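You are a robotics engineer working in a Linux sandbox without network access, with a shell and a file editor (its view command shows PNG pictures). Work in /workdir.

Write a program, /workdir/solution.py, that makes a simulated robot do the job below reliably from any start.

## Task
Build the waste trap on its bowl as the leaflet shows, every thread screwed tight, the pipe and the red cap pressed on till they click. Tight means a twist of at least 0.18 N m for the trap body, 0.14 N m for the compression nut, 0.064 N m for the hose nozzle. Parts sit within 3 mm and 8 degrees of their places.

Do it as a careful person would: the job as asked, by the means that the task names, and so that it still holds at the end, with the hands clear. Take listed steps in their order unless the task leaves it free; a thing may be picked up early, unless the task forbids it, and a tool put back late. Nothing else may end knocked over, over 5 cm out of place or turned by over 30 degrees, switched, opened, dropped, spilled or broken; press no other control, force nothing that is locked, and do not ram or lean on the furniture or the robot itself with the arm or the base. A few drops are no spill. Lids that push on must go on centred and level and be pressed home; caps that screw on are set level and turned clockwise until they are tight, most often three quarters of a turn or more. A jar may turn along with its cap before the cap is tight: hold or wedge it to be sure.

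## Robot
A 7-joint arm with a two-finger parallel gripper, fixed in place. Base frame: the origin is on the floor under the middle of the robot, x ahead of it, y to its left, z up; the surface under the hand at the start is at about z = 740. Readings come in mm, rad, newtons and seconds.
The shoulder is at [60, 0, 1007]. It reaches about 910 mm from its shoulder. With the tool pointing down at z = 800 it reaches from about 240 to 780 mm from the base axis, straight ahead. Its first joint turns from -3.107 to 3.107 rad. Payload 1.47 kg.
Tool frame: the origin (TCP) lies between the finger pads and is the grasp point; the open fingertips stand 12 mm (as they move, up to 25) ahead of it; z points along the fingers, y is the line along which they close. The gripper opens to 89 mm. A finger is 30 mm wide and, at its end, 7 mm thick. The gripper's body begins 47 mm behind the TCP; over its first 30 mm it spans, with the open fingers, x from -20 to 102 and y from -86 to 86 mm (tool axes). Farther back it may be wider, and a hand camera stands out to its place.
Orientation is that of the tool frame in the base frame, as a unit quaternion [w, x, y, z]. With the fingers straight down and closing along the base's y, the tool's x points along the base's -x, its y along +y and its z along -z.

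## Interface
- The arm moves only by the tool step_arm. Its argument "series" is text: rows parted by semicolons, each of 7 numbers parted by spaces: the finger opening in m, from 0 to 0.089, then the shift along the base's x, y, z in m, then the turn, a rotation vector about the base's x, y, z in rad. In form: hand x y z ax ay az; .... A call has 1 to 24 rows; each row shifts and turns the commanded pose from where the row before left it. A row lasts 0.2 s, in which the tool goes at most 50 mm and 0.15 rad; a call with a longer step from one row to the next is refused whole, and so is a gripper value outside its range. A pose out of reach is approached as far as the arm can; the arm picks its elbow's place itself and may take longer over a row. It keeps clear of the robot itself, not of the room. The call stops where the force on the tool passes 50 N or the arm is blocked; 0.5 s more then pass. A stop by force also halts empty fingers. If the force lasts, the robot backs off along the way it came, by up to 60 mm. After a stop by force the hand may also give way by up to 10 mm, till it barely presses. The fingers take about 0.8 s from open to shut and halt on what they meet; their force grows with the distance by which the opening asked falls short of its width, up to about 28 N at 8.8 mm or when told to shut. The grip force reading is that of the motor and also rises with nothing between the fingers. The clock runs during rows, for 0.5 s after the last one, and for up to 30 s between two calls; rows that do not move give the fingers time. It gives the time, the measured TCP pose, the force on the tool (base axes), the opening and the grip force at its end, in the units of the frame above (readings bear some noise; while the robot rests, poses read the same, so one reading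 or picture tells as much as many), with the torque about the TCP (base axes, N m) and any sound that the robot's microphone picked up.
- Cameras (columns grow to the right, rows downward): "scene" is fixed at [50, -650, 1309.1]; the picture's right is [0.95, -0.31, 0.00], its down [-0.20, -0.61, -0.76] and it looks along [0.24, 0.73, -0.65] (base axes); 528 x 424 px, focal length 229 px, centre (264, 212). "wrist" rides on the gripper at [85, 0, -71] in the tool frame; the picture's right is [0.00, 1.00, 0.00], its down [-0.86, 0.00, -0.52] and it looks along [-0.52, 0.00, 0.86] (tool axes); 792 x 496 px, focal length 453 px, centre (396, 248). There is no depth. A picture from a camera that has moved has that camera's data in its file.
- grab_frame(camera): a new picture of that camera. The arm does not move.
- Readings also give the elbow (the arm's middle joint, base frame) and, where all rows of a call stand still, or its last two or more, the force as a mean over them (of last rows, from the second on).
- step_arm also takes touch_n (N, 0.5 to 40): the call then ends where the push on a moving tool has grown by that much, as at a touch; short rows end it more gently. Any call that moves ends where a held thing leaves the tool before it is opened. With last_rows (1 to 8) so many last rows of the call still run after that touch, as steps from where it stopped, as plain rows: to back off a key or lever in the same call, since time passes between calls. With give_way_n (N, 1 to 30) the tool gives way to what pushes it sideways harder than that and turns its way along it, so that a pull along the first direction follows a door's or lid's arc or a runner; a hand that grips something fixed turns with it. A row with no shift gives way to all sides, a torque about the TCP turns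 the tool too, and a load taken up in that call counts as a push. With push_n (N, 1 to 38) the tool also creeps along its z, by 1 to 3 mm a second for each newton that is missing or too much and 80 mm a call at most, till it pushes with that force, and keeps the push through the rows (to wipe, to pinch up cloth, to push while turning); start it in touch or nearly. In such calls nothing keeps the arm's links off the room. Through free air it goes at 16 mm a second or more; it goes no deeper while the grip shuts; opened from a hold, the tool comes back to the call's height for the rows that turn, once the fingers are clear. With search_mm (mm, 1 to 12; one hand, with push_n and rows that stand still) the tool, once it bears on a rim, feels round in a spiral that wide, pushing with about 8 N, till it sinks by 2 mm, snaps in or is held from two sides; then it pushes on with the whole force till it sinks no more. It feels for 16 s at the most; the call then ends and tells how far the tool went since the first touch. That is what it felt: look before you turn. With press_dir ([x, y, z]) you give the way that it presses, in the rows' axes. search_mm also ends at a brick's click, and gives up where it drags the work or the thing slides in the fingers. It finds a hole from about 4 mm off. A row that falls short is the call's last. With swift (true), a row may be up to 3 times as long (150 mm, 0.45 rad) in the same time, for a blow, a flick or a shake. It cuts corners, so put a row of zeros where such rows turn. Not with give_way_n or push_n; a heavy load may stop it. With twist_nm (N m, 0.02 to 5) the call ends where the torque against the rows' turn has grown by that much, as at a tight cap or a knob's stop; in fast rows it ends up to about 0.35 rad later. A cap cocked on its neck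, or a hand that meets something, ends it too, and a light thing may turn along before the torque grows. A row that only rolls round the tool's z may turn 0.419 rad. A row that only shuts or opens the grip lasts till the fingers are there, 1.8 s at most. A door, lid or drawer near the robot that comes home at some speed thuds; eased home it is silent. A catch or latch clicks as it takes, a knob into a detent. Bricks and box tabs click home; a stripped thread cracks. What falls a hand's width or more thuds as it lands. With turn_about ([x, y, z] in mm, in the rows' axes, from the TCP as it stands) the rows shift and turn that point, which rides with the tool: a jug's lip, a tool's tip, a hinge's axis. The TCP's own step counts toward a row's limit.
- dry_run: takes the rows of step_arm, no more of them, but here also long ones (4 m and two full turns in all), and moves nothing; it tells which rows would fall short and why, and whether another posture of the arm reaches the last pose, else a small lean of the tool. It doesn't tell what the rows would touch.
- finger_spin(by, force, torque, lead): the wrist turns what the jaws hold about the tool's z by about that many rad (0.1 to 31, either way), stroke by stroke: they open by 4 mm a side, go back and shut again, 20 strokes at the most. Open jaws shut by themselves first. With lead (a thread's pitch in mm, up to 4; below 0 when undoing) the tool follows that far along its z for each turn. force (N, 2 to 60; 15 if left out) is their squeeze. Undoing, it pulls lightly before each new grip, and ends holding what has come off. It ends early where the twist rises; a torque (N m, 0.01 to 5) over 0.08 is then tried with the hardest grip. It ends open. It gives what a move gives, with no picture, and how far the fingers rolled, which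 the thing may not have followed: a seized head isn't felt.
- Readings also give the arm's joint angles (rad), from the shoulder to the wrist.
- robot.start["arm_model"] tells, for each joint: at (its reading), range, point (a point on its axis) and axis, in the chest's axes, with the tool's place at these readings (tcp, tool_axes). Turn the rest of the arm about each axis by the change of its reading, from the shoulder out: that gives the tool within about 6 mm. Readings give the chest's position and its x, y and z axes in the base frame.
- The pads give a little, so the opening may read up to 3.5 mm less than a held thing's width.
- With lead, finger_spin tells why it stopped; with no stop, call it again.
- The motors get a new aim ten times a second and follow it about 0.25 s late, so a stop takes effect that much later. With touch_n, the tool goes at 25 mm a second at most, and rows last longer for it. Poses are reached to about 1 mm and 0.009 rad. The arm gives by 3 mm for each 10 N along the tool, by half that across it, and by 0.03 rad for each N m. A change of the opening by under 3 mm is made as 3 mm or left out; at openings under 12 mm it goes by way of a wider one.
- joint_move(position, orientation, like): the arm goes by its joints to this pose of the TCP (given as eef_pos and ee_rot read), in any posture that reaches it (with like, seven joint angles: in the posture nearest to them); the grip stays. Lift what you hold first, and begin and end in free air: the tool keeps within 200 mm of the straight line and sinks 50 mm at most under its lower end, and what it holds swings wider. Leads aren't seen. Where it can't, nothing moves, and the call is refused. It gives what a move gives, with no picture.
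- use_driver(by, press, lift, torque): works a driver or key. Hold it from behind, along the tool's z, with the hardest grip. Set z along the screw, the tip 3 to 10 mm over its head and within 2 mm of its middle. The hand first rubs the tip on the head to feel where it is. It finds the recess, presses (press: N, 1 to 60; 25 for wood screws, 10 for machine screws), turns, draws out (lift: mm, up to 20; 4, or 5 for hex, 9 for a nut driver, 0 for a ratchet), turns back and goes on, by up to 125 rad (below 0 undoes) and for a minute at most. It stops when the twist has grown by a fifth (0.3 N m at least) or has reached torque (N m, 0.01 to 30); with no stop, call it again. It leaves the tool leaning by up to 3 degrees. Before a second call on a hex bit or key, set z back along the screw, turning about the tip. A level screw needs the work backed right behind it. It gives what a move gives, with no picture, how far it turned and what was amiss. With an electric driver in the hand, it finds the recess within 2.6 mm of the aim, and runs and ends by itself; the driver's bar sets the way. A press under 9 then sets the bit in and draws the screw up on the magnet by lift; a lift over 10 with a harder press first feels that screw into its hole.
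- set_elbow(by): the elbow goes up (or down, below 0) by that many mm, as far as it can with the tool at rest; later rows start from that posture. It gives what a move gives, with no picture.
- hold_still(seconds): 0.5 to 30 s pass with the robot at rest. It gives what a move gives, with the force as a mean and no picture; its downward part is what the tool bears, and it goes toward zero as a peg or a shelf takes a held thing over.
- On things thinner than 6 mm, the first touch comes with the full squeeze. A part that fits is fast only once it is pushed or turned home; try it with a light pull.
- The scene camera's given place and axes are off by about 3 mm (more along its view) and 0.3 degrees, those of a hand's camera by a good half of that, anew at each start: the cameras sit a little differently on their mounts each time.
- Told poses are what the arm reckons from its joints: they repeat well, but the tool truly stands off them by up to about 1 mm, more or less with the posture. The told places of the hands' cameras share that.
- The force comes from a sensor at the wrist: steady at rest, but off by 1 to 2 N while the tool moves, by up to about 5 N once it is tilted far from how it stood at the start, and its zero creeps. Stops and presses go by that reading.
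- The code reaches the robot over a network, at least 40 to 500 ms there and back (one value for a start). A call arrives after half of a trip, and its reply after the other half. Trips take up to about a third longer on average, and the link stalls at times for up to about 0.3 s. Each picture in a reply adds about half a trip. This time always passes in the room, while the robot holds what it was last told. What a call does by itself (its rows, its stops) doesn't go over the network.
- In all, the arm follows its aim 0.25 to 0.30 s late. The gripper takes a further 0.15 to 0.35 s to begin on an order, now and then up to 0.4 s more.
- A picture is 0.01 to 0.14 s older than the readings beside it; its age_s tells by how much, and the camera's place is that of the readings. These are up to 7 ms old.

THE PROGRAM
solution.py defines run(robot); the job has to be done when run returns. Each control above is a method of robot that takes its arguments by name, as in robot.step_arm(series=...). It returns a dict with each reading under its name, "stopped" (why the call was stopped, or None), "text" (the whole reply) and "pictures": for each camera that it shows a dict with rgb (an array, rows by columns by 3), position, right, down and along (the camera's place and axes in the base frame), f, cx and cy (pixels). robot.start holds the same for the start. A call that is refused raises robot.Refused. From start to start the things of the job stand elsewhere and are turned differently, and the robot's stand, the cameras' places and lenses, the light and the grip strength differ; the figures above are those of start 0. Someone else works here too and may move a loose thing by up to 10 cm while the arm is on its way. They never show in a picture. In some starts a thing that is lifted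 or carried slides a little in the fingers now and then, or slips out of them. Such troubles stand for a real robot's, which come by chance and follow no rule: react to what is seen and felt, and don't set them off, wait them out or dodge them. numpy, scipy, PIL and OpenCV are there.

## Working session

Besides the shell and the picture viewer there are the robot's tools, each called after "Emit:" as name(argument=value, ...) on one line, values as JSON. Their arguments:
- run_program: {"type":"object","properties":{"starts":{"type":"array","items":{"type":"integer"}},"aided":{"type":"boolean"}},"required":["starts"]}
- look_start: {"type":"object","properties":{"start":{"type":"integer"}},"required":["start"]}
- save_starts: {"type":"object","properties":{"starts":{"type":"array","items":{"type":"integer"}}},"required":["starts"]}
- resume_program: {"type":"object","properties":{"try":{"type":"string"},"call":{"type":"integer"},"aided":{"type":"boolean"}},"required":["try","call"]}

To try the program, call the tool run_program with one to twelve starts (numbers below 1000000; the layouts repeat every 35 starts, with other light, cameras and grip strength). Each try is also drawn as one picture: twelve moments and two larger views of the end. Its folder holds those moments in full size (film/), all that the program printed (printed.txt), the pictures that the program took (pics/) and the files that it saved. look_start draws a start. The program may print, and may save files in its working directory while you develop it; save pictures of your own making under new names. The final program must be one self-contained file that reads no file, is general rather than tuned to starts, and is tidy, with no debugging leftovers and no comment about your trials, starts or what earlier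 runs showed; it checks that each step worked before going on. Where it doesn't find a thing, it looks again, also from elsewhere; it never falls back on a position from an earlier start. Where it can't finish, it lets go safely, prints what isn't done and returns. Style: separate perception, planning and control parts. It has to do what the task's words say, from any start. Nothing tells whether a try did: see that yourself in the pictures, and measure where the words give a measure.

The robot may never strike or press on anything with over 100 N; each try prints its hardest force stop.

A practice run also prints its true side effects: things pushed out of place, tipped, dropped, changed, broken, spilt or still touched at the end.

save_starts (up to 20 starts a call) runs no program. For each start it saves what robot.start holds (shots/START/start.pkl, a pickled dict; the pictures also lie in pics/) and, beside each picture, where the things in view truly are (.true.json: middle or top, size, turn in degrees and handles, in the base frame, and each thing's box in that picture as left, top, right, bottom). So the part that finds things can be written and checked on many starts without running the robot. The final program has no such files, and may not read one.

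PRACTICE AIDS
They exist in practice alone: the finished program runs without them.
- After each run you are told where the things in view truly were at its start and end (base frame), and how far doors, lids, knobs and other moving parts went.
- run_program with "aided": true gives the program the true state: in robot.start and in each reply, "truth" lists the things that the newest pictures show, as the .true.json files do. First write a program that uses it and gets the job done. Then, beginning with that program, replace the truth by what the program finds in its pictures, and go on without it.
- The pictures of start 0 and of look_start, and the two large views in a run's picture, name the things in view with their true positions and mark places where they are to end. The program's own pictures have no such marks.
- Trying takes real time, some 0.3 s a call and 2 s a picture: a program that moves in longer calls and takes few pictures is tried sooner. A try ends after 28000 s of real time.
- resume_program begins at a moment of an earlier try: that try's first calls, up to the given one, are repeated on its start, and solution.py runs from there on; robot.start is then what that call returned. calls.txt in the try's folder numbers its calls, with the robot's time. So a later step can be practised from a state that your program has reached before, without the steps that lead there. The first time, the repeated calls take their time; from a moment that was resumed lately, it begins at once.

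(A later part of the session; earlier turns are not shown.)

```bash
cd /workdir; cat dev/src/50_control*; cat dev/src/15_kit*
```

```text
# ======================================================================================
# Control
# ======================================================================================

class Setback(Exception):
    """A step didn't work out, and things have to be looked at anew."""


class Arm:
    """The robot's controls, in terms of poses. It keeps both the pose last asked for (aim) and the one measured."""

    def __init__(self, robot):
        self.robot, self.clicks = robot, 0
        self.read(robot.start)
        self.aim, self.opening = self.pose, self.width

    def read(self, reply):
        w, *vector = reply['ee_rot']
        self.pose = Pose(reply['eef_pos'], Rotation.from_quat([*vector, w]).as_matrix())
        self.q, self.width, self.squeeze = np.array(reply['joint angles']), reply['grip_width'], reply['finger_force']
        self.force, self.torque = np.array(reply.get('mean force', reply['force'])), np.array(reply['wrist_torque'])

    def call(self, control, **arguments):
        try:
            reply = getattr(self.robot, control)(**arguments)
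        except self.robot.Refused as refusal:
            self.aim = self.pose
            raise Setback(f'a move was refused ({refusal})') from None
        heard = ' '.join(line for line in reply['text'].splitlines() if line.startswith('heard'))
        self.clicks += 'snap' in heard or 'click' in heard
        if 'eef_pos' in reply:
            self.read(reply)
        return reply

    def follow(self, poses, **options):
        """Goes through poses, a row for each. Gives why it was stopped, or None."""
        for first in range(0, len(poses), 24):
            rows, start = [], self.aim
            for pose in poses[first:first + 24]:
                shift, twist = np.round(pose.p - self.aim.p, 1), np.round(turn_vector(pose.R @ self.aim.R.T), 3)
                rows.append(' '.join(f'{x:.4f}' for x in (self.opening / 1000, *shift / 1000, *twist)))
                self.aim = Pose(self.aim.p + shift, turn(twist) @ self.aim.R)
            reply = self.call('step_arm', series='; '.join(rows), **options)
            stop = reply['stopped'] or ('out of reach' if 'out of reach' in reply['text'] else None)
            if stop:
                way, on_line = unit(self.aim.p - start.p), "on the row's line" in reply['text']
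                self.aim = Pose(start.p + way * (way @ (self.pose.p - start.p)), self.aim.R) if on_line else self.pose
                return stop
        return None

    def trace(self, goals, stride, **options):
        """Goes straight from one pose to the next, at most so many mm a row."""
        poses = [self.aim]
        for goal in goals:
            last = poses[-1]
            shift, twist = goal.p - last.p, turn_vector(goal.R @ last.R.T)
            count = int(max(np.linalg.norm(shift) / stride, np.linalg.norm(twist) / 0.1)) + 1
            poses += [Pose(last.p + share * shift, turn(share * twist) @ last.R) for share in np.arange(1, count + 1) / count]
        return self.follow(poses[1:], **options)

    def glide(self, goal, stride=25.0, **options):
        return self.trace([goal], stride, **options)

    def shift(self, by, stride=25.0, **options):
        return self.glide(self.aim.shifted(by), stride, **options)

    @property
    def empty(self):
        return self.width < 1.2 or self.squeeze < 4

    def rest(self, rows=2):
        self.follow([self.aim] * rows)
        return self.force

    def set_opening(self, opening):
        if abs(opening - self.opening) > 0.1:
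            self.opening = np.clip(opening, 0, 89)
            self.rest(1)

    def go_by_joints(self, tool, q):
        *vector, w = Rotation.from_matrix(tool.R).as_quat()
        stop = self.call('joint_move', position=tool.p.tolist(), orientation=[w, *vector], like=q.tolist())['stopped']
        self.aim = self.pose if stop else tool
        return stop

    def spin(self, angle, twist, pitch):
        """Screws on with the hardest grip, and ends open. Gives whether the twist came up to the one asked for."""
        reply = self.call('finger_spin', by=angle, force=60, torque=twist, lead=pitch)
        self.aim, self.opening = self.pose, self.width
        return 'rose to the torque' in reply['text']

    def frame(self):
        return self.call('grab_frame', camera='wrist')['pictures']['wrist']


class Hand:
    """What the arm does with things: carrying, gripping, setting down, screwing and pressing."""

    ROLL_LIMIT = 2.9        # of the last joint
    BRISK = 0.145           # how far the hand turns in a row where a thread runs free
    LAST_TURN = 1.3         # the roll that is kept in hand for tightening
    REGRIP = 9.0            # how much wider than a part the fingers open between two strokes

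    def __init__(self, arm, planner):
        self.arm, self.planner, self.world = arm, planner, planner.world
        self.grasp = None

    @property
    def held(self):
        """The pose of the part in the hand."""
        return self.arm.pose @ self.grasp.hold

    # ---- moving

    def travel(self, tool, q=None):
        """Goes to a tool pose by a way that is clear of everything."""
        q = self.planner.chain.solve(Pose.stack([tool]))[0][0] if q is None else q
        if not (self.grasp and self.carry(tool, q)):
            self.go_over(tool, q)

    def carry(self, tool, q):
        """Carries the held part low and slowly, so that it has not far to fall. False if that doesn't get it there."""
        arm = self.arm
        way = self.planner.low_way(arm.aim, arm.q, tool, q, self.grasp)
        if way is None:
            return False
        stop = arm.trace(way, 40, touch_n=8)
        self.check_hold()
        if stop:
            nearest = np.argmin([np.linalg.norm(pose.p - arm.pose.p) for pose in way])
            arm.glide(way[max(nearest - 1, 0)], 8)
        return not stop

    def go_over(self, tool, q):
        """Goes by the joints, high over everything."""
        arm, planner = self.arm, self.planner
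        route = planner.route(arm.q, q, arm.opening, self.grasp)
        if route is None:
            raise Setback('there is no clear way')
        for posture in route:
            stop = arm.go_by_joints(tool if posture is route[-1] else planner.chain.forward(posture)[0][0], posture)
            self.check_hold()
            if stop:
                raise Setback(f'the arm was stopped on its way ({stop})')

    def picture(self, past_load=False):
        self.arm.rest(1)
        self.check_hold()
        load = joined((self.grasp.part.shape, self.grasp.hold)) if past_load and self.grasp else None
        return Picture(self.arm.frame(), self.world.lens, self.arm.pose, self.arm.width, load)

    def withdraw(self, by=STANDOFF):
        self.arm.glide(self.arm.aim.backed(min(by, 12)), 4)
        if by > 12:
            self.arm.glide(self.arm.aim.backed(by - 12))

    def back_off(self):
        """Gets the hand, and what it holds, away from whatever is close to it."""
        arm, grasp = self.arm, self.grasp
        below, beside = self.planner.hand_room(Pose.stack([arm.pose]), arm.width)
        if grasp and clearance(self.held.apply(grasp.part.shape.cloud(8)), self.world.tower()) < 5:
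            arm.shift((grasp.part.mouth + 10) * UP, 4, touch_n=20)
        elif not grasp and (below < 12 or beside < 20):
            self.withdraw(40)

    # ---- gripping

    def holds(self, grasp):
        return not self.arm.empty and grasp.width - 4 < self.arm.width < grasp.width + 2.5

    def check_hold(self):
        arm, grasp = self.arm, self.grasp
        if grasp is None or self.holds(grasp):
            return
        arm.rest(4)
        if arm.empty:
            self.world.left[grasp.part], self.grasp = self.held, None
            raise Setback('it has left the fingers')
        if not self.holds(grasp):
            grasp.width, grasp.opening = arm.width + 1, max(grasp.opening, arm.width + 9)
            raise Setback('it has shifted in the fingers')

    def squeeze(self, grasp):
        self.arm.set_opening(grasp.width - WALL_SQUEEZE if grasp.part.ring else 0)
        return self.holds(grasp)

    def feel(self, goal, stride, force, expected):
        """Goes toward a goal till something is felt. A touch well short of where it is expected may be noise, and is tried again."""
        arm, way = self.arm, unit(goal.p - self.arm.aim.p)
        for _ in range(4):
            start = arm.pose.p
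            felt = arm.glide(goal, stride, touch_n=force)
            if not felt or (expected.p - arm.pose.p) @ way < 1.5 or (arm.pose.p - start) @ way < 1:
                break
        return felt

    def close_on(self, grasp, pose):
        """Goes in from the standoff and shuts the fingers on a part. Inside a soft ring, a finger feels for the floor."""
        arm, tool, wall = self.arm, grasp.tool(pose), grasp.part.wall
        near, past = (tool.shifted(8 * pose.axis), tool.shifted(-3.5 * pose.axis)) if wall else (tool.backed(10), tool)
        felt = arm.glide(near, 5, touch_n=6) or self.feel(past, 0.8 if wall else 2, 1.5 if wall else 4, tool)
        if felt and (tool.p - arm.pose.p) @ tool.axis > 2.8 or not self.squeeze(grasp):
            arm.set_opening(grasp.opening)
            self.withdraw()
            self.planner.failed.append(tool.backed(STANDOFF))
            raise Setback('the fingers missed it')
        self.grasp = Grasp(grasp.part, grasp.hold if wall and felt else arm.pose.inverse() @ pose, grasp.width, grasp.opening)

    def lift(self):
        """Draws the part off its peg, if it is on one, and up."""
        arm, part, pose = self.arm, self.grasp.part, self.held
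        self.world.loose.pop(part, None)
        self.world.perched.pop(part, None)
        if not arm.shift(30 * pose.axis if part is INLET and pose.tilt < deg(20) else 15 * UP, 4):
            arm.shift(10 * UP)
        self.check_hold()

    def let_go(self):
        """Opens and withdraws. A soft ring may cling to the finger inside it; then it is gripped again."""
        arm, grasp = self.arm, self.grasp
        if grasp is None:
            return
        self.world.left[grasp.part], self.grasp = self.held, None
        arm.set_opening(grasp.width + 12 if grasp.part.wall else grasp.opening)
        if grasp.part.wall:
            self.withdraw(14)
            self.grasp = grasp if self.squeeze(grasp) else None
        self.withdraw(STANDOFF - 25 * grasp.part.ring)

    def set_down(self, rest):
        """Lowers the held part onto the table till it, or a finger, touches, and lets go."""
        part = self.grasp.part
        self.touch_down(self.grasp.tool(rest).shifted(MOST_DROP * UP), 2, MOST_DROP + 12)
        self.let_go()
        if self.grasp is None:
            self.world.loose[part] = rest

    # ---- pressing

    def press(self, force, floor, till_click=False):
        """Pushes straight down in small steps, up to a force or till the TCP is down at a height, and eases off.

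        The arm yields aslant under a load, so each step leads against that, and gives way to any push from the side.
        Gives the greatest force.
        """
        arm = self.arm
        zero, start, clicks = arm.rest(), arm.aim, arm.clicks
        slant, most = self.planner.chain.yielding(arm.q), 0.0
        for _ in range(70):
            load = arm.force - zero
            most = max(most, load[2])
            if load[2] > force or arm.pose.p[2] < floor or (till_click and arm.clicks > clicks):
                break
            step = 0.25 * load * [1, 1, 0] - np.clip(0.45 * (force - load[2]), 0.7, 2.0) * (slant if load[2] > 1 else UP)
            righted = turn(0.5 * turn_vector(start.R @ arm.pose.R.T) * (load[2] > 5))
            if arm.follow([Pose(arm.aim.p + step, righted @ arm.aim.R)]):
                break
        if most > 5:
            arm.glide(Pose(arm.pose.p, start.R), 5)
        return most

    def touch_down(self, tool, force, reach):
        """Comes down on a tool pose, and past it by a reach. Gives how far over the pose something was felt, or None."""
        arm = self.arm
        arm.glide(tool.shifted(5 * UP), 3, touch_n=force + 2)
        felt = self.feel(tool.shifted(-reach * UP), 1, force, tool)
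        self.check_hold()
        return arm.pose.p[2] - tool.p[2] if felt else None

    # ---- screwing

    def turn_by(self, angle, stride, axis, lead, **options):
        """Turns the hand about an upright axis, clockwise from above, and sinks by the lead (mm for each rad)."""
        count = int(abs(angle) / stride - 1e-6) + 1
        start, roll = self.arm.aim, self.arm.q[6]
        poses = [start.turned(yawed(-a), axis).shifted(-lead * a * UP) for a in angle * np.arange(1, count + 1) / count]
        stop = self.arm.follow(poses, **options)
        return self.arm.q[6] - roll, stop

    def regrip(self, axis, roll):
        """Opens, brings the last joint to a roll, and grips again with the TCP on the axis."""
        arm, grasp, held = self.arm, self.grasp, self.held
        arm.set_opening(grasp.width + self.REGRIP)
        arm.glide(Pose([*axis[:2], arm.pose.p[2]], swing(arm.aim.axis, -UP) @ arm.aim.R))
        self.turn_by(roll - arm.q[6], 0.4, arm.aim.p, 0)
        arm.set_opening(0)
        grasp.hold = arm.pose.inverse() @ held
        self.check_hold()

    def screw(self, free):
        """Screws the held part on: briskly for an angle that is known to be free, then with care. Gives whether it came tight."""
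        arm, part = self.arm, self.grasp.part
        axis, lead = self.held.p, part.thread / THREAD_ANGLE
        low, high = self.planner.free_roll(arm.pose, arm.q, self.grasp, self.ROLL_LIMIT)
        while free > 0.1:
            if arm.q[6] > high - 0.45:
                self.regrip(axis, low)
            done, stop = self.turn_by(min(free, high - arm.q[6]), self.BRISK, axis, lead, twist_nm=part.firm)
            free = 0 if stop else free - max(done, 0.1)
        for _ in range(20):
            if arm.q[6] > high - self.LAST_TURN:
                self.regrip(axis, (low + high - self.LAST_TURN) / 2)
            if self.tighten(part):
                return True
        return False

    def tighten(self, part):
        """Turns a part on a little, and firmly home if it is then tight. Gives whether it is.

        The firm twist is tried in short turns, since the stand may slip round before it is reached.
        """
        spin = functools.partial(self.arm.spin, pitch=2 * np.pi * part.thread / THREAD_ANGLE)
        if not spin(0.6, 1.15 * part.twist):
            return False
        spin(0.25, part.firm)
        return spin(0.25, part.firm) or spin(0.15, 1.15 * part.twist)

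    def unscrew(self):
        """Undoes the held part, stroke by stroke, till it comes away at a light pull."""
        arm, part = self.arm, self.grasp.part
        axis, lead = self.held.p, part.thread / THREAD_ANGLE
        low, high = self.planner.free_roll(arm.pose, arm.q, self.grasp, self.ROLL_LIMIT)
        for angle in (THREAD_ANGLE + 0.8, np.pi, np.pi):
            while angle > 0.1:
                if arm.q[6] < low + 0.45:
                    self.regrip(axis, high)
                angle += min(self.turn_by(-min(angle, arm.q[6] - low), self.BRISK, axis, lead)[0], -0.1)
            start = arm.aim
            if not arm.shift(6 * UP, 1, touch_n=4):
                return self.lift()
            arm.glide(start, 2)
        raise Setback('it does not come undone')


def fingertip(opening):
    """How far the fingertips stand ahead of the TCP."""
    return np.sqrt(55 ** 2 - (opening / 2 - 9.2) ** 2) - 29.8


@functools.lru_cache(maxsize=None)
def fingers(opening):
    """Both fingers in the tool frame: pads, the ribs behind them, and knuckles."""
    tip, pieces = fingertip(opening), []
    for side in (-1, 1):
        for half_width, ys, zs in ((15, (0, 7), (-36, 0)), (9, (7, 14), (-45, -10)), (13, (3, 29), (-62, -33))):
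            pieces.append(Block((-half_width, half_width), side * (opening / 2 + np.array(ys)), tip + np.array(zs)))
    return Shape(*pieces)


CAMERA = Pose([85, 0, -71], pitched(deg(-31.11)) @ yawed(deg(90)))      # in the tool frame, as designed
PALM = Shape(Block((-20, 20), (-86, 86), (-95, -47)), Block((-38, 38), (-52, 52), (-165, -77)),
             Block((-47, 47), (-14, 14), (-28, 2), CAMERA), Block((20, 95), (-25, 25), (-135, -85)),
             Lathe([(0, -280), (48, -280), (48, -165), (0, -165)]))


# ======================================================================================
# The kit
# ======================================================================================

class Paint(enum.IntEnum):
    CLOTH, WOOD, GREY, GREEN, BLUE, RED, BROWN, BLACK = range(8)


@dataclass(eq=False)
class Part:
    name: str
    shape: Shape
    paint: Paint
    seat: Pose                  # its place in the finished trap, in the stand's frame
    mouth: float                # how far over its seat it first meets the trap
    ring: bool = False          # it is thin and flat, and waits on a peg
    keyed: bool = False         # it has a side branch, so its turn about its axis matters
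    lead_in: float = 0.0        # how far short of its mark it should come tight, since tightening what goes on it turns it on
    laid: float = np.pi / 2     # the tilt at which to lay it on its side, so that it stays there
    aslant: bool = False        # it may be set on the trap with the hand at a slant, and finished from above
    clicks: bool = False        # it is a push fit
    grip: tuple = None          # a rigid part: radius of the band to hold it by, and the fingertips' height on it
    wall: tuple = None          # a soft ring, held by its wall: inner and outer radius
    lean: float = 0.0           # how far the hand leans to get under that wall while the ring is on its peg
    thread: float = 0.0         # how far it sinks while it is screwed on
    twist: float = 0.0          # the twist at which it counts as tight (N m)
    firm: float = 0.0           # the twist that takes it to the end of its thread, so that it stays tight
    thumb: tuple = None         # to press it down with the fingertips: their opening, and their height on it


BRANCH = 66.0       # from the pipe's axis to its spigot's
THREAD_ANGLE = 6 * np.pi        # how far each thread turns till it is tight
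PEG = 26.0          # height of the rings on their pegs
BOSS = 2.0          # how far a peg stands up inside its ring

SEAL = Part('sealing ring', SEALING_RING, Paint.BLACK, Pose([0, 0, 46]), 15,
            ring=True, wall=(24.4, 28.9), lean=deg(22), thumb=(52, SEALING_RING.height))
TRAP = Part('trap body', BODY, Paint.GREY, Pose([0, 0, 50], yawed(deg(90))), 11,
            keyed=True, lead_in=deg(2), grip=(24.8, 56), thread=9, twist=0.18, firm=0.32)
WASHER = Part('compression washer', BLUE_WASHER, Paint.BLUE, Pose([0, 0, 116.2]), 3.8,
              ring=True, wall=(20, 22.7), thumb=(40, BLUE_WASHER.height))
LOCKNUT = Part('compression nut', NUT, Paint.GREY, Pose([0, 0, 109]), 11,
               grip=(28.3, 3), thread=9, twist=0.14, firm=0.3)
INLET = Part('inlet pipe', PIPE, Paint.GREY, Pose([0, 0, 90], yawed(deg(180))), 37,
             keyed=True, aslant=True, clicks=True, grip=(27.3, 77), thumb=(15, 80))
SPOUT = Part('hose nozzle', NOZZLE, Paint.GREY, Pose([-BRANCH, 0, 151]), 11,
             laid=deg(100), aslant=True, grip=(14.3, 3), thread=7, twist=0.064, firm=0.18)
PLUG = Part('red cap', CAP, Paint.RED, Pose([-BRANCH, 0, 175]), 10,
            laid=deg(102), aslant=True, clicks=True, grip=(11.8, 2), thumb=(0, CAP.height))
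GASKET = Part('flat washer', FLAT_WASHER, Paint.BROWN, Pose([0, 0, 170]), 10,
              ring=True, grip=(22.9, -0.3), thumb=(15, FLAT_WASHER.height))
PARTS = (SEAL, TRAP, WASHER, LOCKNUT, INLET, SPOUT, PLUG, GASKET)       # in the leaflet's order
```

```bash
cd /workdir; cat dev/src/40_plan*
```

```text
@dataclass
class Grasp:
    part: Part
    hold: Pose          # the part in the tool frame
    width: float        # the opening at which the pads meet it
    opening: float      # the opening to come and go with

    def tool(self, pose):
        return pose @ self.hold.inverse()


@dataclass
class Transfer:
    grasp: Grasp
    rest: Pose = None   # where the part is set down on the table; None if it goes onto the trap


def lowest_corner(R, offsets, width):
    """The height of the fingers' lowest corner over the point that they hold, which lies at offsets from their tips."""
    return -offsets @ R[2] - 15 * abs(R[2, 0]) - (width / 2 + 11) * abs(R[2, 1])


def between_pads(offsets, points, margin):
    """How many of some points lie between the pads, for each offset of their origin from the fingertips."""
    x, _, z = np.moveaxis(offsets[:, None] + points, -1, 0)
    return np.sum((np.abs(x) < 15 + margin) & (z < margin) & (z > -34), 1)


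def pinches(part, pose, outward, tilts=None):
    """Ways to grip a rigid part across its axis: tool poses, widths and costs.

    With tilts, the part is to be set down on the table at one of them; without, it is to go onto the trap.
    """
    across = np.cross(UP, pose.axis if abs(pose.axis[2]) < 0.99 else outward)
    across = unit(across - pose.axis * (across @ pose.axis))
    frames = np.column_stack([np.cross(across, pose.axis), across, pose.axis]) @ yawed(deg(np.arange(0, 360, 15)))
    drums, floor = part.shape.pieces[0].drums, pose.apply(part.shape.cloud(6))[:, 2].min()
    widest, slants = drums[:, 0].max(), deg(np.arange(-70, 71, 10) if tilts or part.aslant else [0])
    drums = drums[drums[:, 2] - drums[:, 1] > 9] if tilts else drums[drums[:, 0] == part.grip[0]]
    offsets = np.array(list(itertools.product(np.arange(-12, 12.1, 1.5), [0], -np.arange(1.5, 25, 1.5))))
    found = []
    for (radius, low, high), tilt, slant in itertools.product(drums, tilts or [0], slants):
        held, lying, count = pitched(slant - tilt) @ DOWN, abs(np.sin(tilt)) > 0.5, (high - low) // 25 + 1
        wider = np.array([[side * np.sqrt(r ** 2 - radius ** 2), 0, z] for r, a, b in part.shape.pieces[0].drums if r > radius + 0.3
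                          for side in (-1, 0, 1) for z in np.linspace(a, b, 6)]).reshape(-1, 3)
        turns = frames @ held
        turns = turns[(turns[:, 2, 2] < -0.3) & (np.abs(turns[:, 2, 1]) < 0.55)]
        turns = turns[np.abs(turns[:, :, 1] @ pose.R[:, 0]) > 0.9] if part.keyed and lying else turns
        for site in low + (high - low) * (np.arange(count) + 0.5) / count:
            contact = between_pads(offsets, np.outer(np.arange(low + 0.5, high) - site, held[2]), -0.7)
            free = between_pads(offsets, (wider - site * UP) @ held, 1.5) == 0
            costs = np.where(free & (contact >= 6), 0.06 * np.maximum(14 - contact, 0), np.inf) + slant ** 2 * (1 if tilts else 2)
            costs += 0.01 * np.abs(offsets[:, 0]) + 0.004 * np.abs(offsets[:, 2] + 9) + 0.004 * abs(site - part.shape.height / 2)
            if tilts:
                under = widest if lying else part.shape.height - site if tilt else site
                drop = np.maximum(-under - lowest_corner(pitched(slant) @ DOWN, offsets, 0), 0)
                costs += np.where(drop < MOST_DROP, 0.05 * drop, np.inf) + 0.01 * (widest - radius)
            centre = pose.p + site * pose.axis
            for R in turns:
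                clear = centre[2] + lowest_corner(R, offsets, 2 * radius) > floor + 1.4
                left = np.where(clear, costs + angle_between(R[:, 2], -UP) ** 2, np.inf)
                for _ in range(5):
                    if np.isfinite(left.min()):
                        offset = offsets[left.argmin()]
                        found.append((centre - R @ (offset + fingertip(2 * radius) * UP), R, 2 * radius, left.min()))
                        left[np.linalg.norm(offsets - offset, axis=1) < 4] = np.inf
    p, R, widths, costs = map(np.array, zip(*found)) if found else np.zeros((4, 0))
    return Pose(p, R), widths, costs


def level_pinches(centre, across, width, banks=(0,)):
    """Ways to grip something with the fingers side by side, or banked to one side, and the hand at any slant."""
    across = unit(across * [1, 1, 0])
    frame = np.column_stack([np.cross(across, UP), across, UP])
    banks, slants, flips, depths = (a.ravel() for a in np.meshgrid(banks, deg(np.arange(-60, 61, 10)), (0, np.pi), (-4, 2, 8)))
    turns = frame @ turn(np.outer(banks, X)) @ pitched(slants) @ DOWN @ yawed(flips)
    tools = Pose(centre - turns[:, :, 2] * (fingertip(width) - depths)[:, None], turns)
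    return tools, np.full(len(tools), width), slants ** 2 + banks ** 2 - 0.03 * depths


def fetching_pinches(part, pose):
    """Yields ways to grip a lying part that serve only to fetch it nearer: by its two ends, or by its side branch."""
    if part.shape.height < 75:
        yield level_pinches(pose.p + pose.axis * part.shape.height / 2, pose.axis, part.shape.height)
    if part.keyed:
        piece = part.shape.pieces[-1]
        (radius, low, high), branch = max(piece.drums, key=lambda drum: drum[0]), pose @ piece.frame
        yield level_pinches(branch.p + branch.axis * (low + high) / 2, np.cross(UP, branch.axis), 2 * radius,
                            deg(np.arange(-30, 31, 10)))


def all_round(pose, tools):
    """Tool poses given in a ring's frame, repeated at every turn about its axis."""
    return Pose.stack([pose @ Pose(R=yawed(yaw)) @ tool for tool in tools for yaw in deg(np.arange(0, 360, 15))])


def ring_grips(part, pose):
    """Ways to take a ring: a rigid one across its rim, a soft one by its wall with one finger inside it."""
    if part.grip:
        width = 2 * part.grip[0]
        tools = all_round(pose, [Pose((part.grip[1] + fingertip(width)) * UP, DOWN)])
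        return tools, np.full(len(tools), width), np.zeros(len(tools))
    inner, outer = part.wall
    chord = np.sqrt(inner ** 2 - 15 ** 2)       # where the inner pad's corners meet the wall
    width, tools, costs = outer - chord, [], []
    ways = [(part.lean, BOSS + 0.6)] if on_peg(pose) else itertools.product(deg([0, 11, 22]), (0.6, 1.6, 2.6))
    for lean, height in ways:
        R = turn(-lean * X) @ DOWN
        tip = np.array([0, chord + 0.4, height]) - R @ [0, 0.85 - width / 2, fingertip(width)]
        tools += [Pose(tip, R), Pose(tip, R @ yawed(np.pi))]
        costs.append(0.5 * lean + 0.3 * height)
    tools = all_round(pose, tools)
    return tools, np.full(len(tools), width), np.repeat(costs, len(tools) // len(costs))


def on_peg(pose):
    return abs(pose.p[2] - TABLE - PEG) < 2.5 and pose.tilt < deg(8)


def resting_turn(grasp, tilts):
    """The rotation of a held part, but for its yaw, that has its axis at one of some tilts and the hand most upright."""
    hold = grasp.hold
    R = pitched(min(wrap(np.array(tilts) + np.arctan2(hold.axis[0], -hold.axis[2])), key=abs)) @ DOWN @ hold.R
    return swing(R[:, 2], UP) @ R if grasp.part.ring else R


class Relief:
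    """The heights of things on a grid over the table, each widened by two cells."""

    CELL, COUNT = 9.0, 280

    def __init__(self, things):
        heights = np.full((self.COUNT, self.COUNT), TABLE)
        for shape, pose in things:
            points = pose.apply(shape.cloud(6))
            np.maximum.at(heights, self.cells(points), points[:, 2])
        self.heights = ndimage.maximum_filter(heights, 5)

    def cells(self, points):
        return tuple(np.moveaxis(np.clip(points[..., :2] / self.CELL + self.COUNT / 2, 0, self.COUNT - 1).astype(int), -1, 0))

    def under(self, points):
        return self.heights[self.cells(points)]


MOST_DROP = 4.0         # how far over the table a part may be let go when the fingers reach lower than it
WALL_SQUEEZE = 5.5      # how much narrower than a ring's wall the fingers are told to shut
WALL_SLACK = 5.5        # how much wider than a ring's wall the fingers come
SLACKS = (14, 4), (8, 1)    # how much wider than a rigid part they come, and the room they need then
STANDOFF = 50.0         # how far from a grasp the hand stops to look
HOVER = 22.0            # how far over the trap a part waits while both are measured
HEADROOM = 20.0         # how far over other things a part is carried


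class Planner:
    """Chooses views, routes, grasps and resting places that the arm can reach without touching anything."""

    def __init__(self, chain, world):
        self.chain, self.world = chain, world
        self.failed = []        # tool poses from which a grip went wrong
        self.overrun = deg(5)   # how far past the yaw at which it was set on the trap body comes tight

    def outward(self, point):
        return heading(bearing(point - self.chain.shoulder))

    # ---- reach and clearance

    def reach(self, tools, then=()):
        """Postures for tool poses and what each costs; infinite where they, or the poses that follow, fail."""
        q, reached = self.chain.solve(tools)
        points = self.chain.forward(q)[1]
        room = self.arm_room(q)
        for later in then:
            later_q, later_reached = self.chain.solve(later, q, rounds=12)
            reached, room = reached & later_reached, np.minimum(room, self.arm_room(later_q))
        for failed in self.failed:
            reached &= (np.linalg.norm(tools.p - failed.p, axis=1) > 70) | (np.einsum('nij,ij->n', tools.R, failed.R) < 2.85)
        strain = 0.02 * q[:, 6] ** 2 + 0.1 * q[:, 4] ** 2 + 0.5 * np.maximum(0.3 - np.abs(q[:, 5]), 0)
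        strain += 5 * np.maximum(self.chain.stretch(points) - 0.95, 0) + 0.01 * np.maximum(25 - room, 0)
        return q, np.where(reached & (np.abs(q[:, 6]) < 2.75) & (room > 0), strain, np.inf)

    def arm_room(self, q):
        """The room round the forearm and the wrist, whose housing stands out along the sixth axis."""
        _, joints, axes = self.chain.forward(q)
        shares = np.linspace(0, 1, 6)[:, None]
        lines = [(joints[:, 3], joints[:, 4]), (joints[:, 4], joints[:, 6]), (joints[:, 4] - 40 * axes[:, 5], joints[:, 4] + 40 * axes[:, 5])]
        points = np.concatenate([a[:, None] * (1 - shares) + b[:, None] * shares for a, b in lines], 1)
        return np.minimum(clearance(points, self.world.obstacles(), 120.0) - 78, points[..., 2].min(1) - TABLE - 68)

    def hand_room(self, tools, opening, but=None, extra=()):
        """The room round the hand: to the table and the slabs under it, and to all else."""
        world, things = self.world, self.world.obstacles(but) + list(extra)
        digits, palm = tools.apply(fingers(round(opening)).cloud(6)), tools.apply(PALM.cloud(14))
        below = [np.minimum(clearance(points, world.slabs(), 15.0), points[..., 2].min(1) - TABLE) for points in (digits, palm)]
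        return np.minimum(below[0], below[1] - 8), np.minimum(clearance(digits, things, 25.0), clearance(palm, things, 30.0) - 5)

    # ---- routes

    @staticmethod
    def bulk(opening, grasp):
        """Points all over the hand and what it holds, in the tool frame."""
        load = [grasp.hold.apply(grasp.part.shape.cloud(8))] if grasp else []
        return np.vstack([fingers(round(opening)).cloud(10), PALM.cloud(20), *load])

    def raised(self, q, height, opening, grasp, back=0.0):
        """A posture over the given one with everything above a height, drawn in as far as reach demands."""
        tool = self.chain.forward(q)[0][0].backed(back)
        rise = max(height - tool.apply(self.bulk(opening, grasp))[:, 2].min(), 0)
        if rise + back < 3:
            return q
        options = tool.shifted(rise * UP - np.outer([0, 30, -40, 60, -80, 100, 150], self.outward(tool.p)))
        postures, reached = self.chain.solve(options, q)
        return postures[reached.argmax()] if reached.any() else None

    def legs(self, start, goal):
        """Postures that split a joint move till the tool neither sags nor strays far from the straight line."""
        points = self.chain.forward(np.linspace(start, goal, 9))[0].p
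        sag = points[[0, -1], 2].min() - points[:, 2].min()
        if sag < 25 and np.linalg.norm(points - np.linspace(points[0], points[-1], 9), axis=1).max() < 120:
            return [goal]
        return self.legs(start, (start + goal) / 2) + self.legs((start + goal) / 2, goal)

    def route(self, start, goal, opening, grasp):
        """Postures that lead from one posture to another over everything on the table, or None."""
        def routes():
            if flat_distance(*self.chain.forward([start, goal])[0].p) < 45:
                yield [goal]
            for extra, back in itertools.product((0, 60, 120, 200, 280), (0, 80)):
                vias = [self.raised(q, self.world.top() + 30 + extra, opening, grasp, back) for q in (start, goal)]
                if all(via is not None for via in vias):
                    yield [via for via, q in zip(vias, (start, goal)) if via is not q] + [goal]

        for route in routes():
            ends = list(zip([start] + route, route))
            postures = np.concatenate([np.linspace(a, b, 4 + int(np.abs(b - a).max() / 0.06)) for a, b in ends])
            path = self.chain.forward(postures)[0]
            room = np.minimum(*self.hand_room(path, opening))
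            if grasp:
                load = (path @ grasp.hold).apply(grasp.part.shape.cloud(8))
                room = np.minimum(room, clearance(load, self.world.obstacles() + self.world.slabs()))
            arm_room = self.arm_room(postures)
            if room.min() > min(6, room[0] - 2, room[-1] - 2) and arm_room.min() > min(-10, arm_room[0] - 5):
                return [posture for a, b in ends for posture in self.legs(a, b)]
        return None

    def low_way(self, start, start_q, goal, goal_q, grasp):
        """Tool poses that carry a part low over everything, well inside the table's edges and past the pipe's bore, or None."""
        world, part = self.world, grasp.part
        count = 3 + int(max(flat_distance(start.p, goal.p) / 20, np.abs(goal_q - start_q).max() / 0.08))
        seeds, steps = np.linspace(start_q, goal_q, count), np.arange(count)
        turns = np.concatenate([[start.R], self.chain.forward(seeds[1:-1])[0].R, [goal.R]])
        middle, shares = grasp.hold.apply(part.shape.middle), steps[:, None] / (count - 1)
        a, b = start.apply(middle), goal.apply(middle)
        relief, bulk = Relief(world.obstacles(part) + world.slabs()), self.bulk(grasp.width, grasp)
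        best, least = None, np.inf
        for bow in (0, 0.6, -0.6, 1.4, -1.4):
            track = a + shares * (b - a) + bow * shares * (1 - shares) * np.cross(UP, b - a)
            points = Pose(track - turns @ middle, turns).apply(bulk)
            needs = track[:, 2] + np.max(relief.under(points) + HEADROOM - points[..., 2], 1)
            needs[[0, -1]] = np.maximum(needs[[0, -1]], (a[2], b[2]))
            track[:, 2] = np.max(needs - 35 * np.maximum(np.abs(steps[:, None] - steps) - 1, 0), 1)
            tools = Pose(track - turns @ middle, turns)
            risks = (track[:, 2] - TABLE + 20) * (1 + 4 * np.exp(-np.maximum(inside_by(world.outline, track), -100) / 80))
            risks += 3000 * (part in (SPOUT, PLUG)) * (flat_distance(track, world.stand.p) < 45)
            risk = risks[1:] @ np.linalg.norm(np.diff(track, axis=0), axis=1)
            if risk < least:
                q, reached = self.chain.solve(tools, seeds, rounds=15)
                if reached[1:].all() and self.arm_room(q[1:]).min() > -10:
                    best, least = [*tools, goal], risk
        return best

    # ---- views

    @staticmethod
    def camera_poses(target, rays, ups, distance, aside=0.0):
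        """Tool poses from which the camera sees the target along rays, a little over the picture's middle and so far aside."""
        right = unit(np.cross(rays, ups))
        axes = np.stack([right, np.cross(rays, right), rays], -1) @ pitched(aside) @ turn(deg(-6) * X)
        return Pose(target - distance * rays, axes) @ CAMERA.inverse()

    def sweep(self, again):
        """Views of the whole table: outward on the way there, inward on the way back."""
        views = []
        for angles, radius, slant, distance in ((range(-45, 106, 25), 690, 19, 560), (range(90, -31, -40), 390, -12, 470)):
            for out in heading(deg(np.array(angles) + 12 * again)):
                target = self.chain.shoulder * [1, 1, 0] + (radius + 40 * again) * out + TABLE * UP
                ray = np.sin(deg(slant)) * out - np.cos(deg(slant)) * UP
                views.append(self.camera_poses(target, ray, out, distance))
        return Pose.stack(views)

    def views(self, target, distance, but=None, laden=False):
        """Two postures from which a point shows from well apart. A laden hand looks past its load, to the left and the right."""
        world, out = self.world, self.outward(target)
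        rays = np.array([np.sin(slant) * heading(bearing(out) + angle) - np.cos(slant) * UP
                         for slant in deg([12, 24, 36]) for angle in deg(np.arange(0, 360, 30))])
        rays = np.tile(rays, (3, 1))
        ups = np.repeat(heading(bearing(out) + deg([0, 70, -70])), len(rays) // 3, 0)
        eyes, around, hidden = target - distance * rays, target + 30 * heading(deg([0, 90, 180, 270])), 0
        for point in (target, *around):
            for shape, pose in world.covers(but):
                beyond = point + (point - eyes) * (point[2] - TABLE - 4) / (eyes[:, 2:] - point[2])
                if flat_distance(pose.p, target) > 5:
                    hidden += shape.hides(pose.local(beyond), pose.local(eyes))
        options = []
        for aside in deg([-25, 25] if laden else [0]):
            tools = self.camera_poses(target, rays, ups, distance, aside)
            q, cost = self.reach(tools)
            cost += np.where(self.hand_room(tools, 89)[1] > 15, 0.15 * hidden, np.inf) + 0.3 * angle_between(tools.axis, -UP) ** 2
            options.append((tools, q, cost))
        first, second = options[0], options[-1]
        pairs = first[2][:, None] + second[2] + 2 * np.maximum(deg(42) - angle_between(rays[:, None], rays), 0)
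        best = np.unravel_index(pairs.argmin(), pairs.shape)
        return [(tools[k], q[k]) for (tools, q, _), k in zip((first, second), best)] if np.isfinite(pairs.min()) else []

    # ---- grasps

    def sound_grasps(self, part, pose, tools, widths, slack, margin):
        """For each tool pose, what gripping the part there costs; infinite if it can't be done."""
        cost = self.reach(tools.backed(STANDOFF), (tools, tools.shifted(40 * UP)))[1]
        for width in np.unique(widths):
            for opening, back, own in ((width, 0, -0.3), (width + slack, 0, 1.5), (width + slack, 18, 1.5),
                                       (width + slack, STANDOFF, 4)):
                some = np.flatnonzero((widths == width) & np.isfinite(cost))
                if not len(some):
                    break
                at = tools[some].backed(back)
                points = at.apply(np.vstack([fingers(round(opening + 1)).cloud(6), PALM.cloud(14)]))
                if part.ring and on_peg(pose):
                    good = clearance(points, self.world.covers(part), 10.0) > margin
                elif part.ring:
                    below, beside = self.hand_room(at, opening, part)
                    good = (below > -1) & (beside > -0.5)
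                    cost[some] += 0.05 * (np.maximum(8 - beside, 0) + np.maximum(4 - below, 0))
                else:
                    good = clearance(points, [(part.shape, pose)], 5.0) > own
                    below, beside = self.hand_room(at[good], opening, part)
                    good[good] = (below > 1.2) & (beside > margin)
                cost[some[~good]] = np.inf
        return cost

    def grasps(self, part, pose, tools, widths, costs):
        """Yields sound grasps out of those given, the cheap ones and those with more room first."""
        order = np.argsort(costs)
        for slack, margin in [(WALL_SLACK, 1.5)] if part.wall else SLACKS:
            seen = set()
            for first in range(0, len(order), 100):
                some = np.array([k for k in order[first:first + 100] if tools.R[k].round(2).tobytes() not in seen])
                if not len(some):
                    continue
                total = costs[some] + self.sound_grasps(part, pose, tools[some], widths[some], slack, margin)
                for k in some[np.argsort(total)][:np.isfinite(total).sum()]:
                    if tools.R[k].round(2).tobytes() not in seen:
                        seen.add(tools.R[k].round(2).tobytes())
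                        yield Grasp(part, tools[k].inverse() @ pose, widths[k], widths[k] + slack)

    def over_seat(self, grasp):
        """The best pose in which to set a held part on the trap, at its seat's height, or None.

        The camera has to have the trap in view. The pipe may go in at another yaw, since it can be turned afterwards.
        """
        part, seat = grasp.part, self.world.seat(grasp.part)
        _, down, along = CAMERA.local(grasp.hold.apply(-(HOVER + 10) * UP))
        if abs(down) > 0.5 * along:
            return None
        yaws = np.array([part.lead_in + self.overrun]) if part is TRAP else deg(np.arange(-180, 180, 15))
        poses = seat @ Pose(np.zeros((len(yaws), 3)), yawed(yaws))
        tools = grasp.tool(poses)
        cost = self.reach(tools.shifted((part.mouth + HOVER) * UP), [tools])[1]
        room = self.hand_room(tools.shifted((part.mouth + 7 if part.ring else 3 * part.clicks) * UP), grasp.opening, part)[1]
        cost += np.where(room > (-10 if part.wall else 0.5), 0.03 * np.maximum(10 - room, 0), np.inf)
        cost += (0.2 * (yaws != 0) + 0.05 * np.abs(yaws)) * part.keyed
        return poses[cost.argmin()] if np.isfinite(cost.min()) else None

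    def from_above(self, part, opening, pose, height, roll=0.0, across=None):
        """The best tool pose straight over a part on the trap, with the fingertips at a height over its foot, or None.

        It leaves room to turn the part clockwise by a roll, and has the fingers across a direction if it can.
        """
        tools = Pose(np.tile(pose.p + (height + fingertip(opening)) * UP, (24, 1)), yawed(deg(np.arange(0, 360, 15))) @ DOWN)
        own = [(Shape(*part.shape.pieces[1:]), pose)] if part.keyed else []
        room = np.minimum(self.hand_room(tools, opening, part, own)[1], 12)
        q, cost = self.reach(tools.backed(STANDOFF), [tools])
        cost += 0.05 * (room.max() - room) + np.where(np.abs(q[:, 6] + roll) < 2.75, 0, np.inf)
        cost += 0 if across is None else 0.5 * (tools.R[:, :, 0] @ across) ** 2
        for share in (1 / 3, 2 / 3, 1):
            cost += 0.1 * (12 - clearance(Pose(tools.p, yawed(-share * roll) @ tools.R).apply(PALM.cloud(14)), self.world.leaflet, 12.0))
        return tools[cost.argmin()] if np.isfinite(cost.min()) else None

    def above_floor(self, grasp, pose):
        """A part's pose, raised as far as the fingers need to stay off the table."""
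        below = self.hand_room(Pose.stack([grasp.tool(pose)]), grasp.opening, grasp.part)[0][0]
        return pose if grasp.part.ring else pose.shifted(max(1.2 - below, 0) * UP)

    def free_roll(self, tool, q, grasp, limit):
        """The range of the last joint over which the hand can turn without touching anything."""
        rolls = np.linspace(-limit, limit, 59)
        tools = Pose(np.tile(tool.p - grasp.part.thread * UP, (len(rolls), 1)), yawed(q[6] - rolls) @ tool.R)
        palms = tools.apply(PALM.cloud(14))
        barred = rolls[clearance(palms, self.world.obstacles(grasp.part)) < 12]
        return max([-limit, *barred[barred < q[6]] + 0.1]), min([limit, *barred[barred > q[6]] - 0.1])

    def spots(self, part, origin):
        """Level places within easy reach; first those that are roomy, far from the table's edges and near an origin."""
        world = self.world
        radii, angles = (a.ravel() for a in np.meshgrid(np.arange(380, 641, 20), deg(np.arange(-70, 131, 2))))
        points = self.chain.shoulder * [1, 1, 0] + radii[:, None] * heading(angles)
        points[:, 2] = world.floor(points)
        level = np.minimum(inside_by(world.outline, points) - 25, world.from_slab_edges(points))
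        room = clearance(points[:, None] + np.outer([10, 40, 80], UP), world.obstacles(part), 200.0)
        need = np.minimum(part.shape.radius + 15, 45)
        merit = np.minimum(room, 120) + np.minimum(level, part.shape.radius + 30) - 0.25 * np.abs(radii - 510)
        merit += 0.3 * (np.minimum(inside_by(world.outline, points), 180) + np.minimum(flat_distance(points, world.stand.p), 230))
        merit -= 0.06 * (flat_distance(points, world.stand.p) + flat_distance(points, origin))
        merit = np.where((level > need - 10) & (room > need), merit, -np.inf)
        found = []
        while np.isfinite(merit.max()) and len(found) < 12:
            found.append(points[merit.argmax()])
            merit[flat_distance(points, found[-1]) < 40] = -np.inf
        return np.array(found).reshape(-1, 3)

    def resting_place(self, grasp, R, spots):
        """The best pose in which to set a held part down, at some yaw of a rotation, or None."""
        world, shape = self.world, grasp.part.shape
        R = yawed(deg(np.arange(0, 360, 20))) @ R
        ranks, R = np.repeat(np.arange(len(spots)), len(R)), np.tile(R, (len(spots), 1, 1))
        poses = Pose(spots[ranks] - (R @ shape.middle) * [1, 1, 0] - np.min(R[:, 2] @ shape.cloud(8).T, 1)[:, None] * UP, R)
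        points = poses.apply(shape.cloud(8))
        feet = points[:, points[0, :, 2] < points[0, :, 2].min() + SLAB + 1] if len(points) else points
        good = np.all((world.floor(feet) == spots[ranks, 2:]) & (world.from_slab_edges(feet) > 4), 1)
        good &= clearance(points, world.obstacles(grasp.part), 10.0) > 8
        if not good.any():
            return None
        poses, tools = poses[good], grasp.tool(poses[good])
        cost = self.reach(tools.shifted(30 * UP), (tools, tools.backed(STANDOFF)))[1]
        cost += 0.03 * ranks[good] + 0.6 * np.sum(poses.axis * self.outward(poses.p), 1)
        for k in np.argsort(cost)[:np.isfinite(cost).sum()]:
            below, beside = self.hand_room(tools[[k]], grasp.opening, grasp.part)
            if beside > 8 and (below > -MOST_DROP - 1 or grasp.part.ring):
                return poses[k]
        return None

    def approachable(self, grasp, pose, start):
        """Whether a route leads from a posture to the standoff of a grasp."""
        q = self.chain.solve(Pose.stack([grasp.tool(pose).backed(STANDOFF)]))[0][0]
        return self.route(start, q, grasp.opening, None) is not None

    def transfer(self, part, pose, start):
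        """What to do next with a loose part: onto the trap if that can be done, else a step toward it. None if neither."""
        ways = ring_grips(part, pose) if part.ring else pinches(part, pose, self.outward(pose.p))
        for grasp in itertools.islice(self.grasps(part, pose, *ways), 40):
            if self.over_seat(grasp) is not None and self.approachable(grasp, pose, start):
                return Transfer(grasp)
        spots = self.spots(part, pose.p)
        for grasp, R in self.restagings(part, pose):
            rest = self.resting_place(grasp, R, spots)
            if rest is not None and self.approachable(grasp, pose, start):
                return Transfer(grasp, rest)
        return None

    def restagings(self, part, pose):
        """Yields grasps and the rotations to set a part down in: upright if possible, else lying, else as it is."""
        if part.ring:
            return
        for tilts, allowed in (([0], part is not INLET), ([part.laid, -part.laid], True), ([np.pi], pose.axis[2] < -0.9)):
            grasps = self.grasps(part, pose, *pinches(part, pose, self.outward(pose.p), tilts)) if allowed else ()
            yield from ((grasp, resting_turn(grasp, tilts)) for grasp in itertools.islice(grasps, 30))
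        for ways in fetching_pinches(part, pose) if abs(pose.axis[2]) < 0.3 else ():
            yield from ((grasp, pose.R) for grasp in self.grasps(part, pose, *ways))
```

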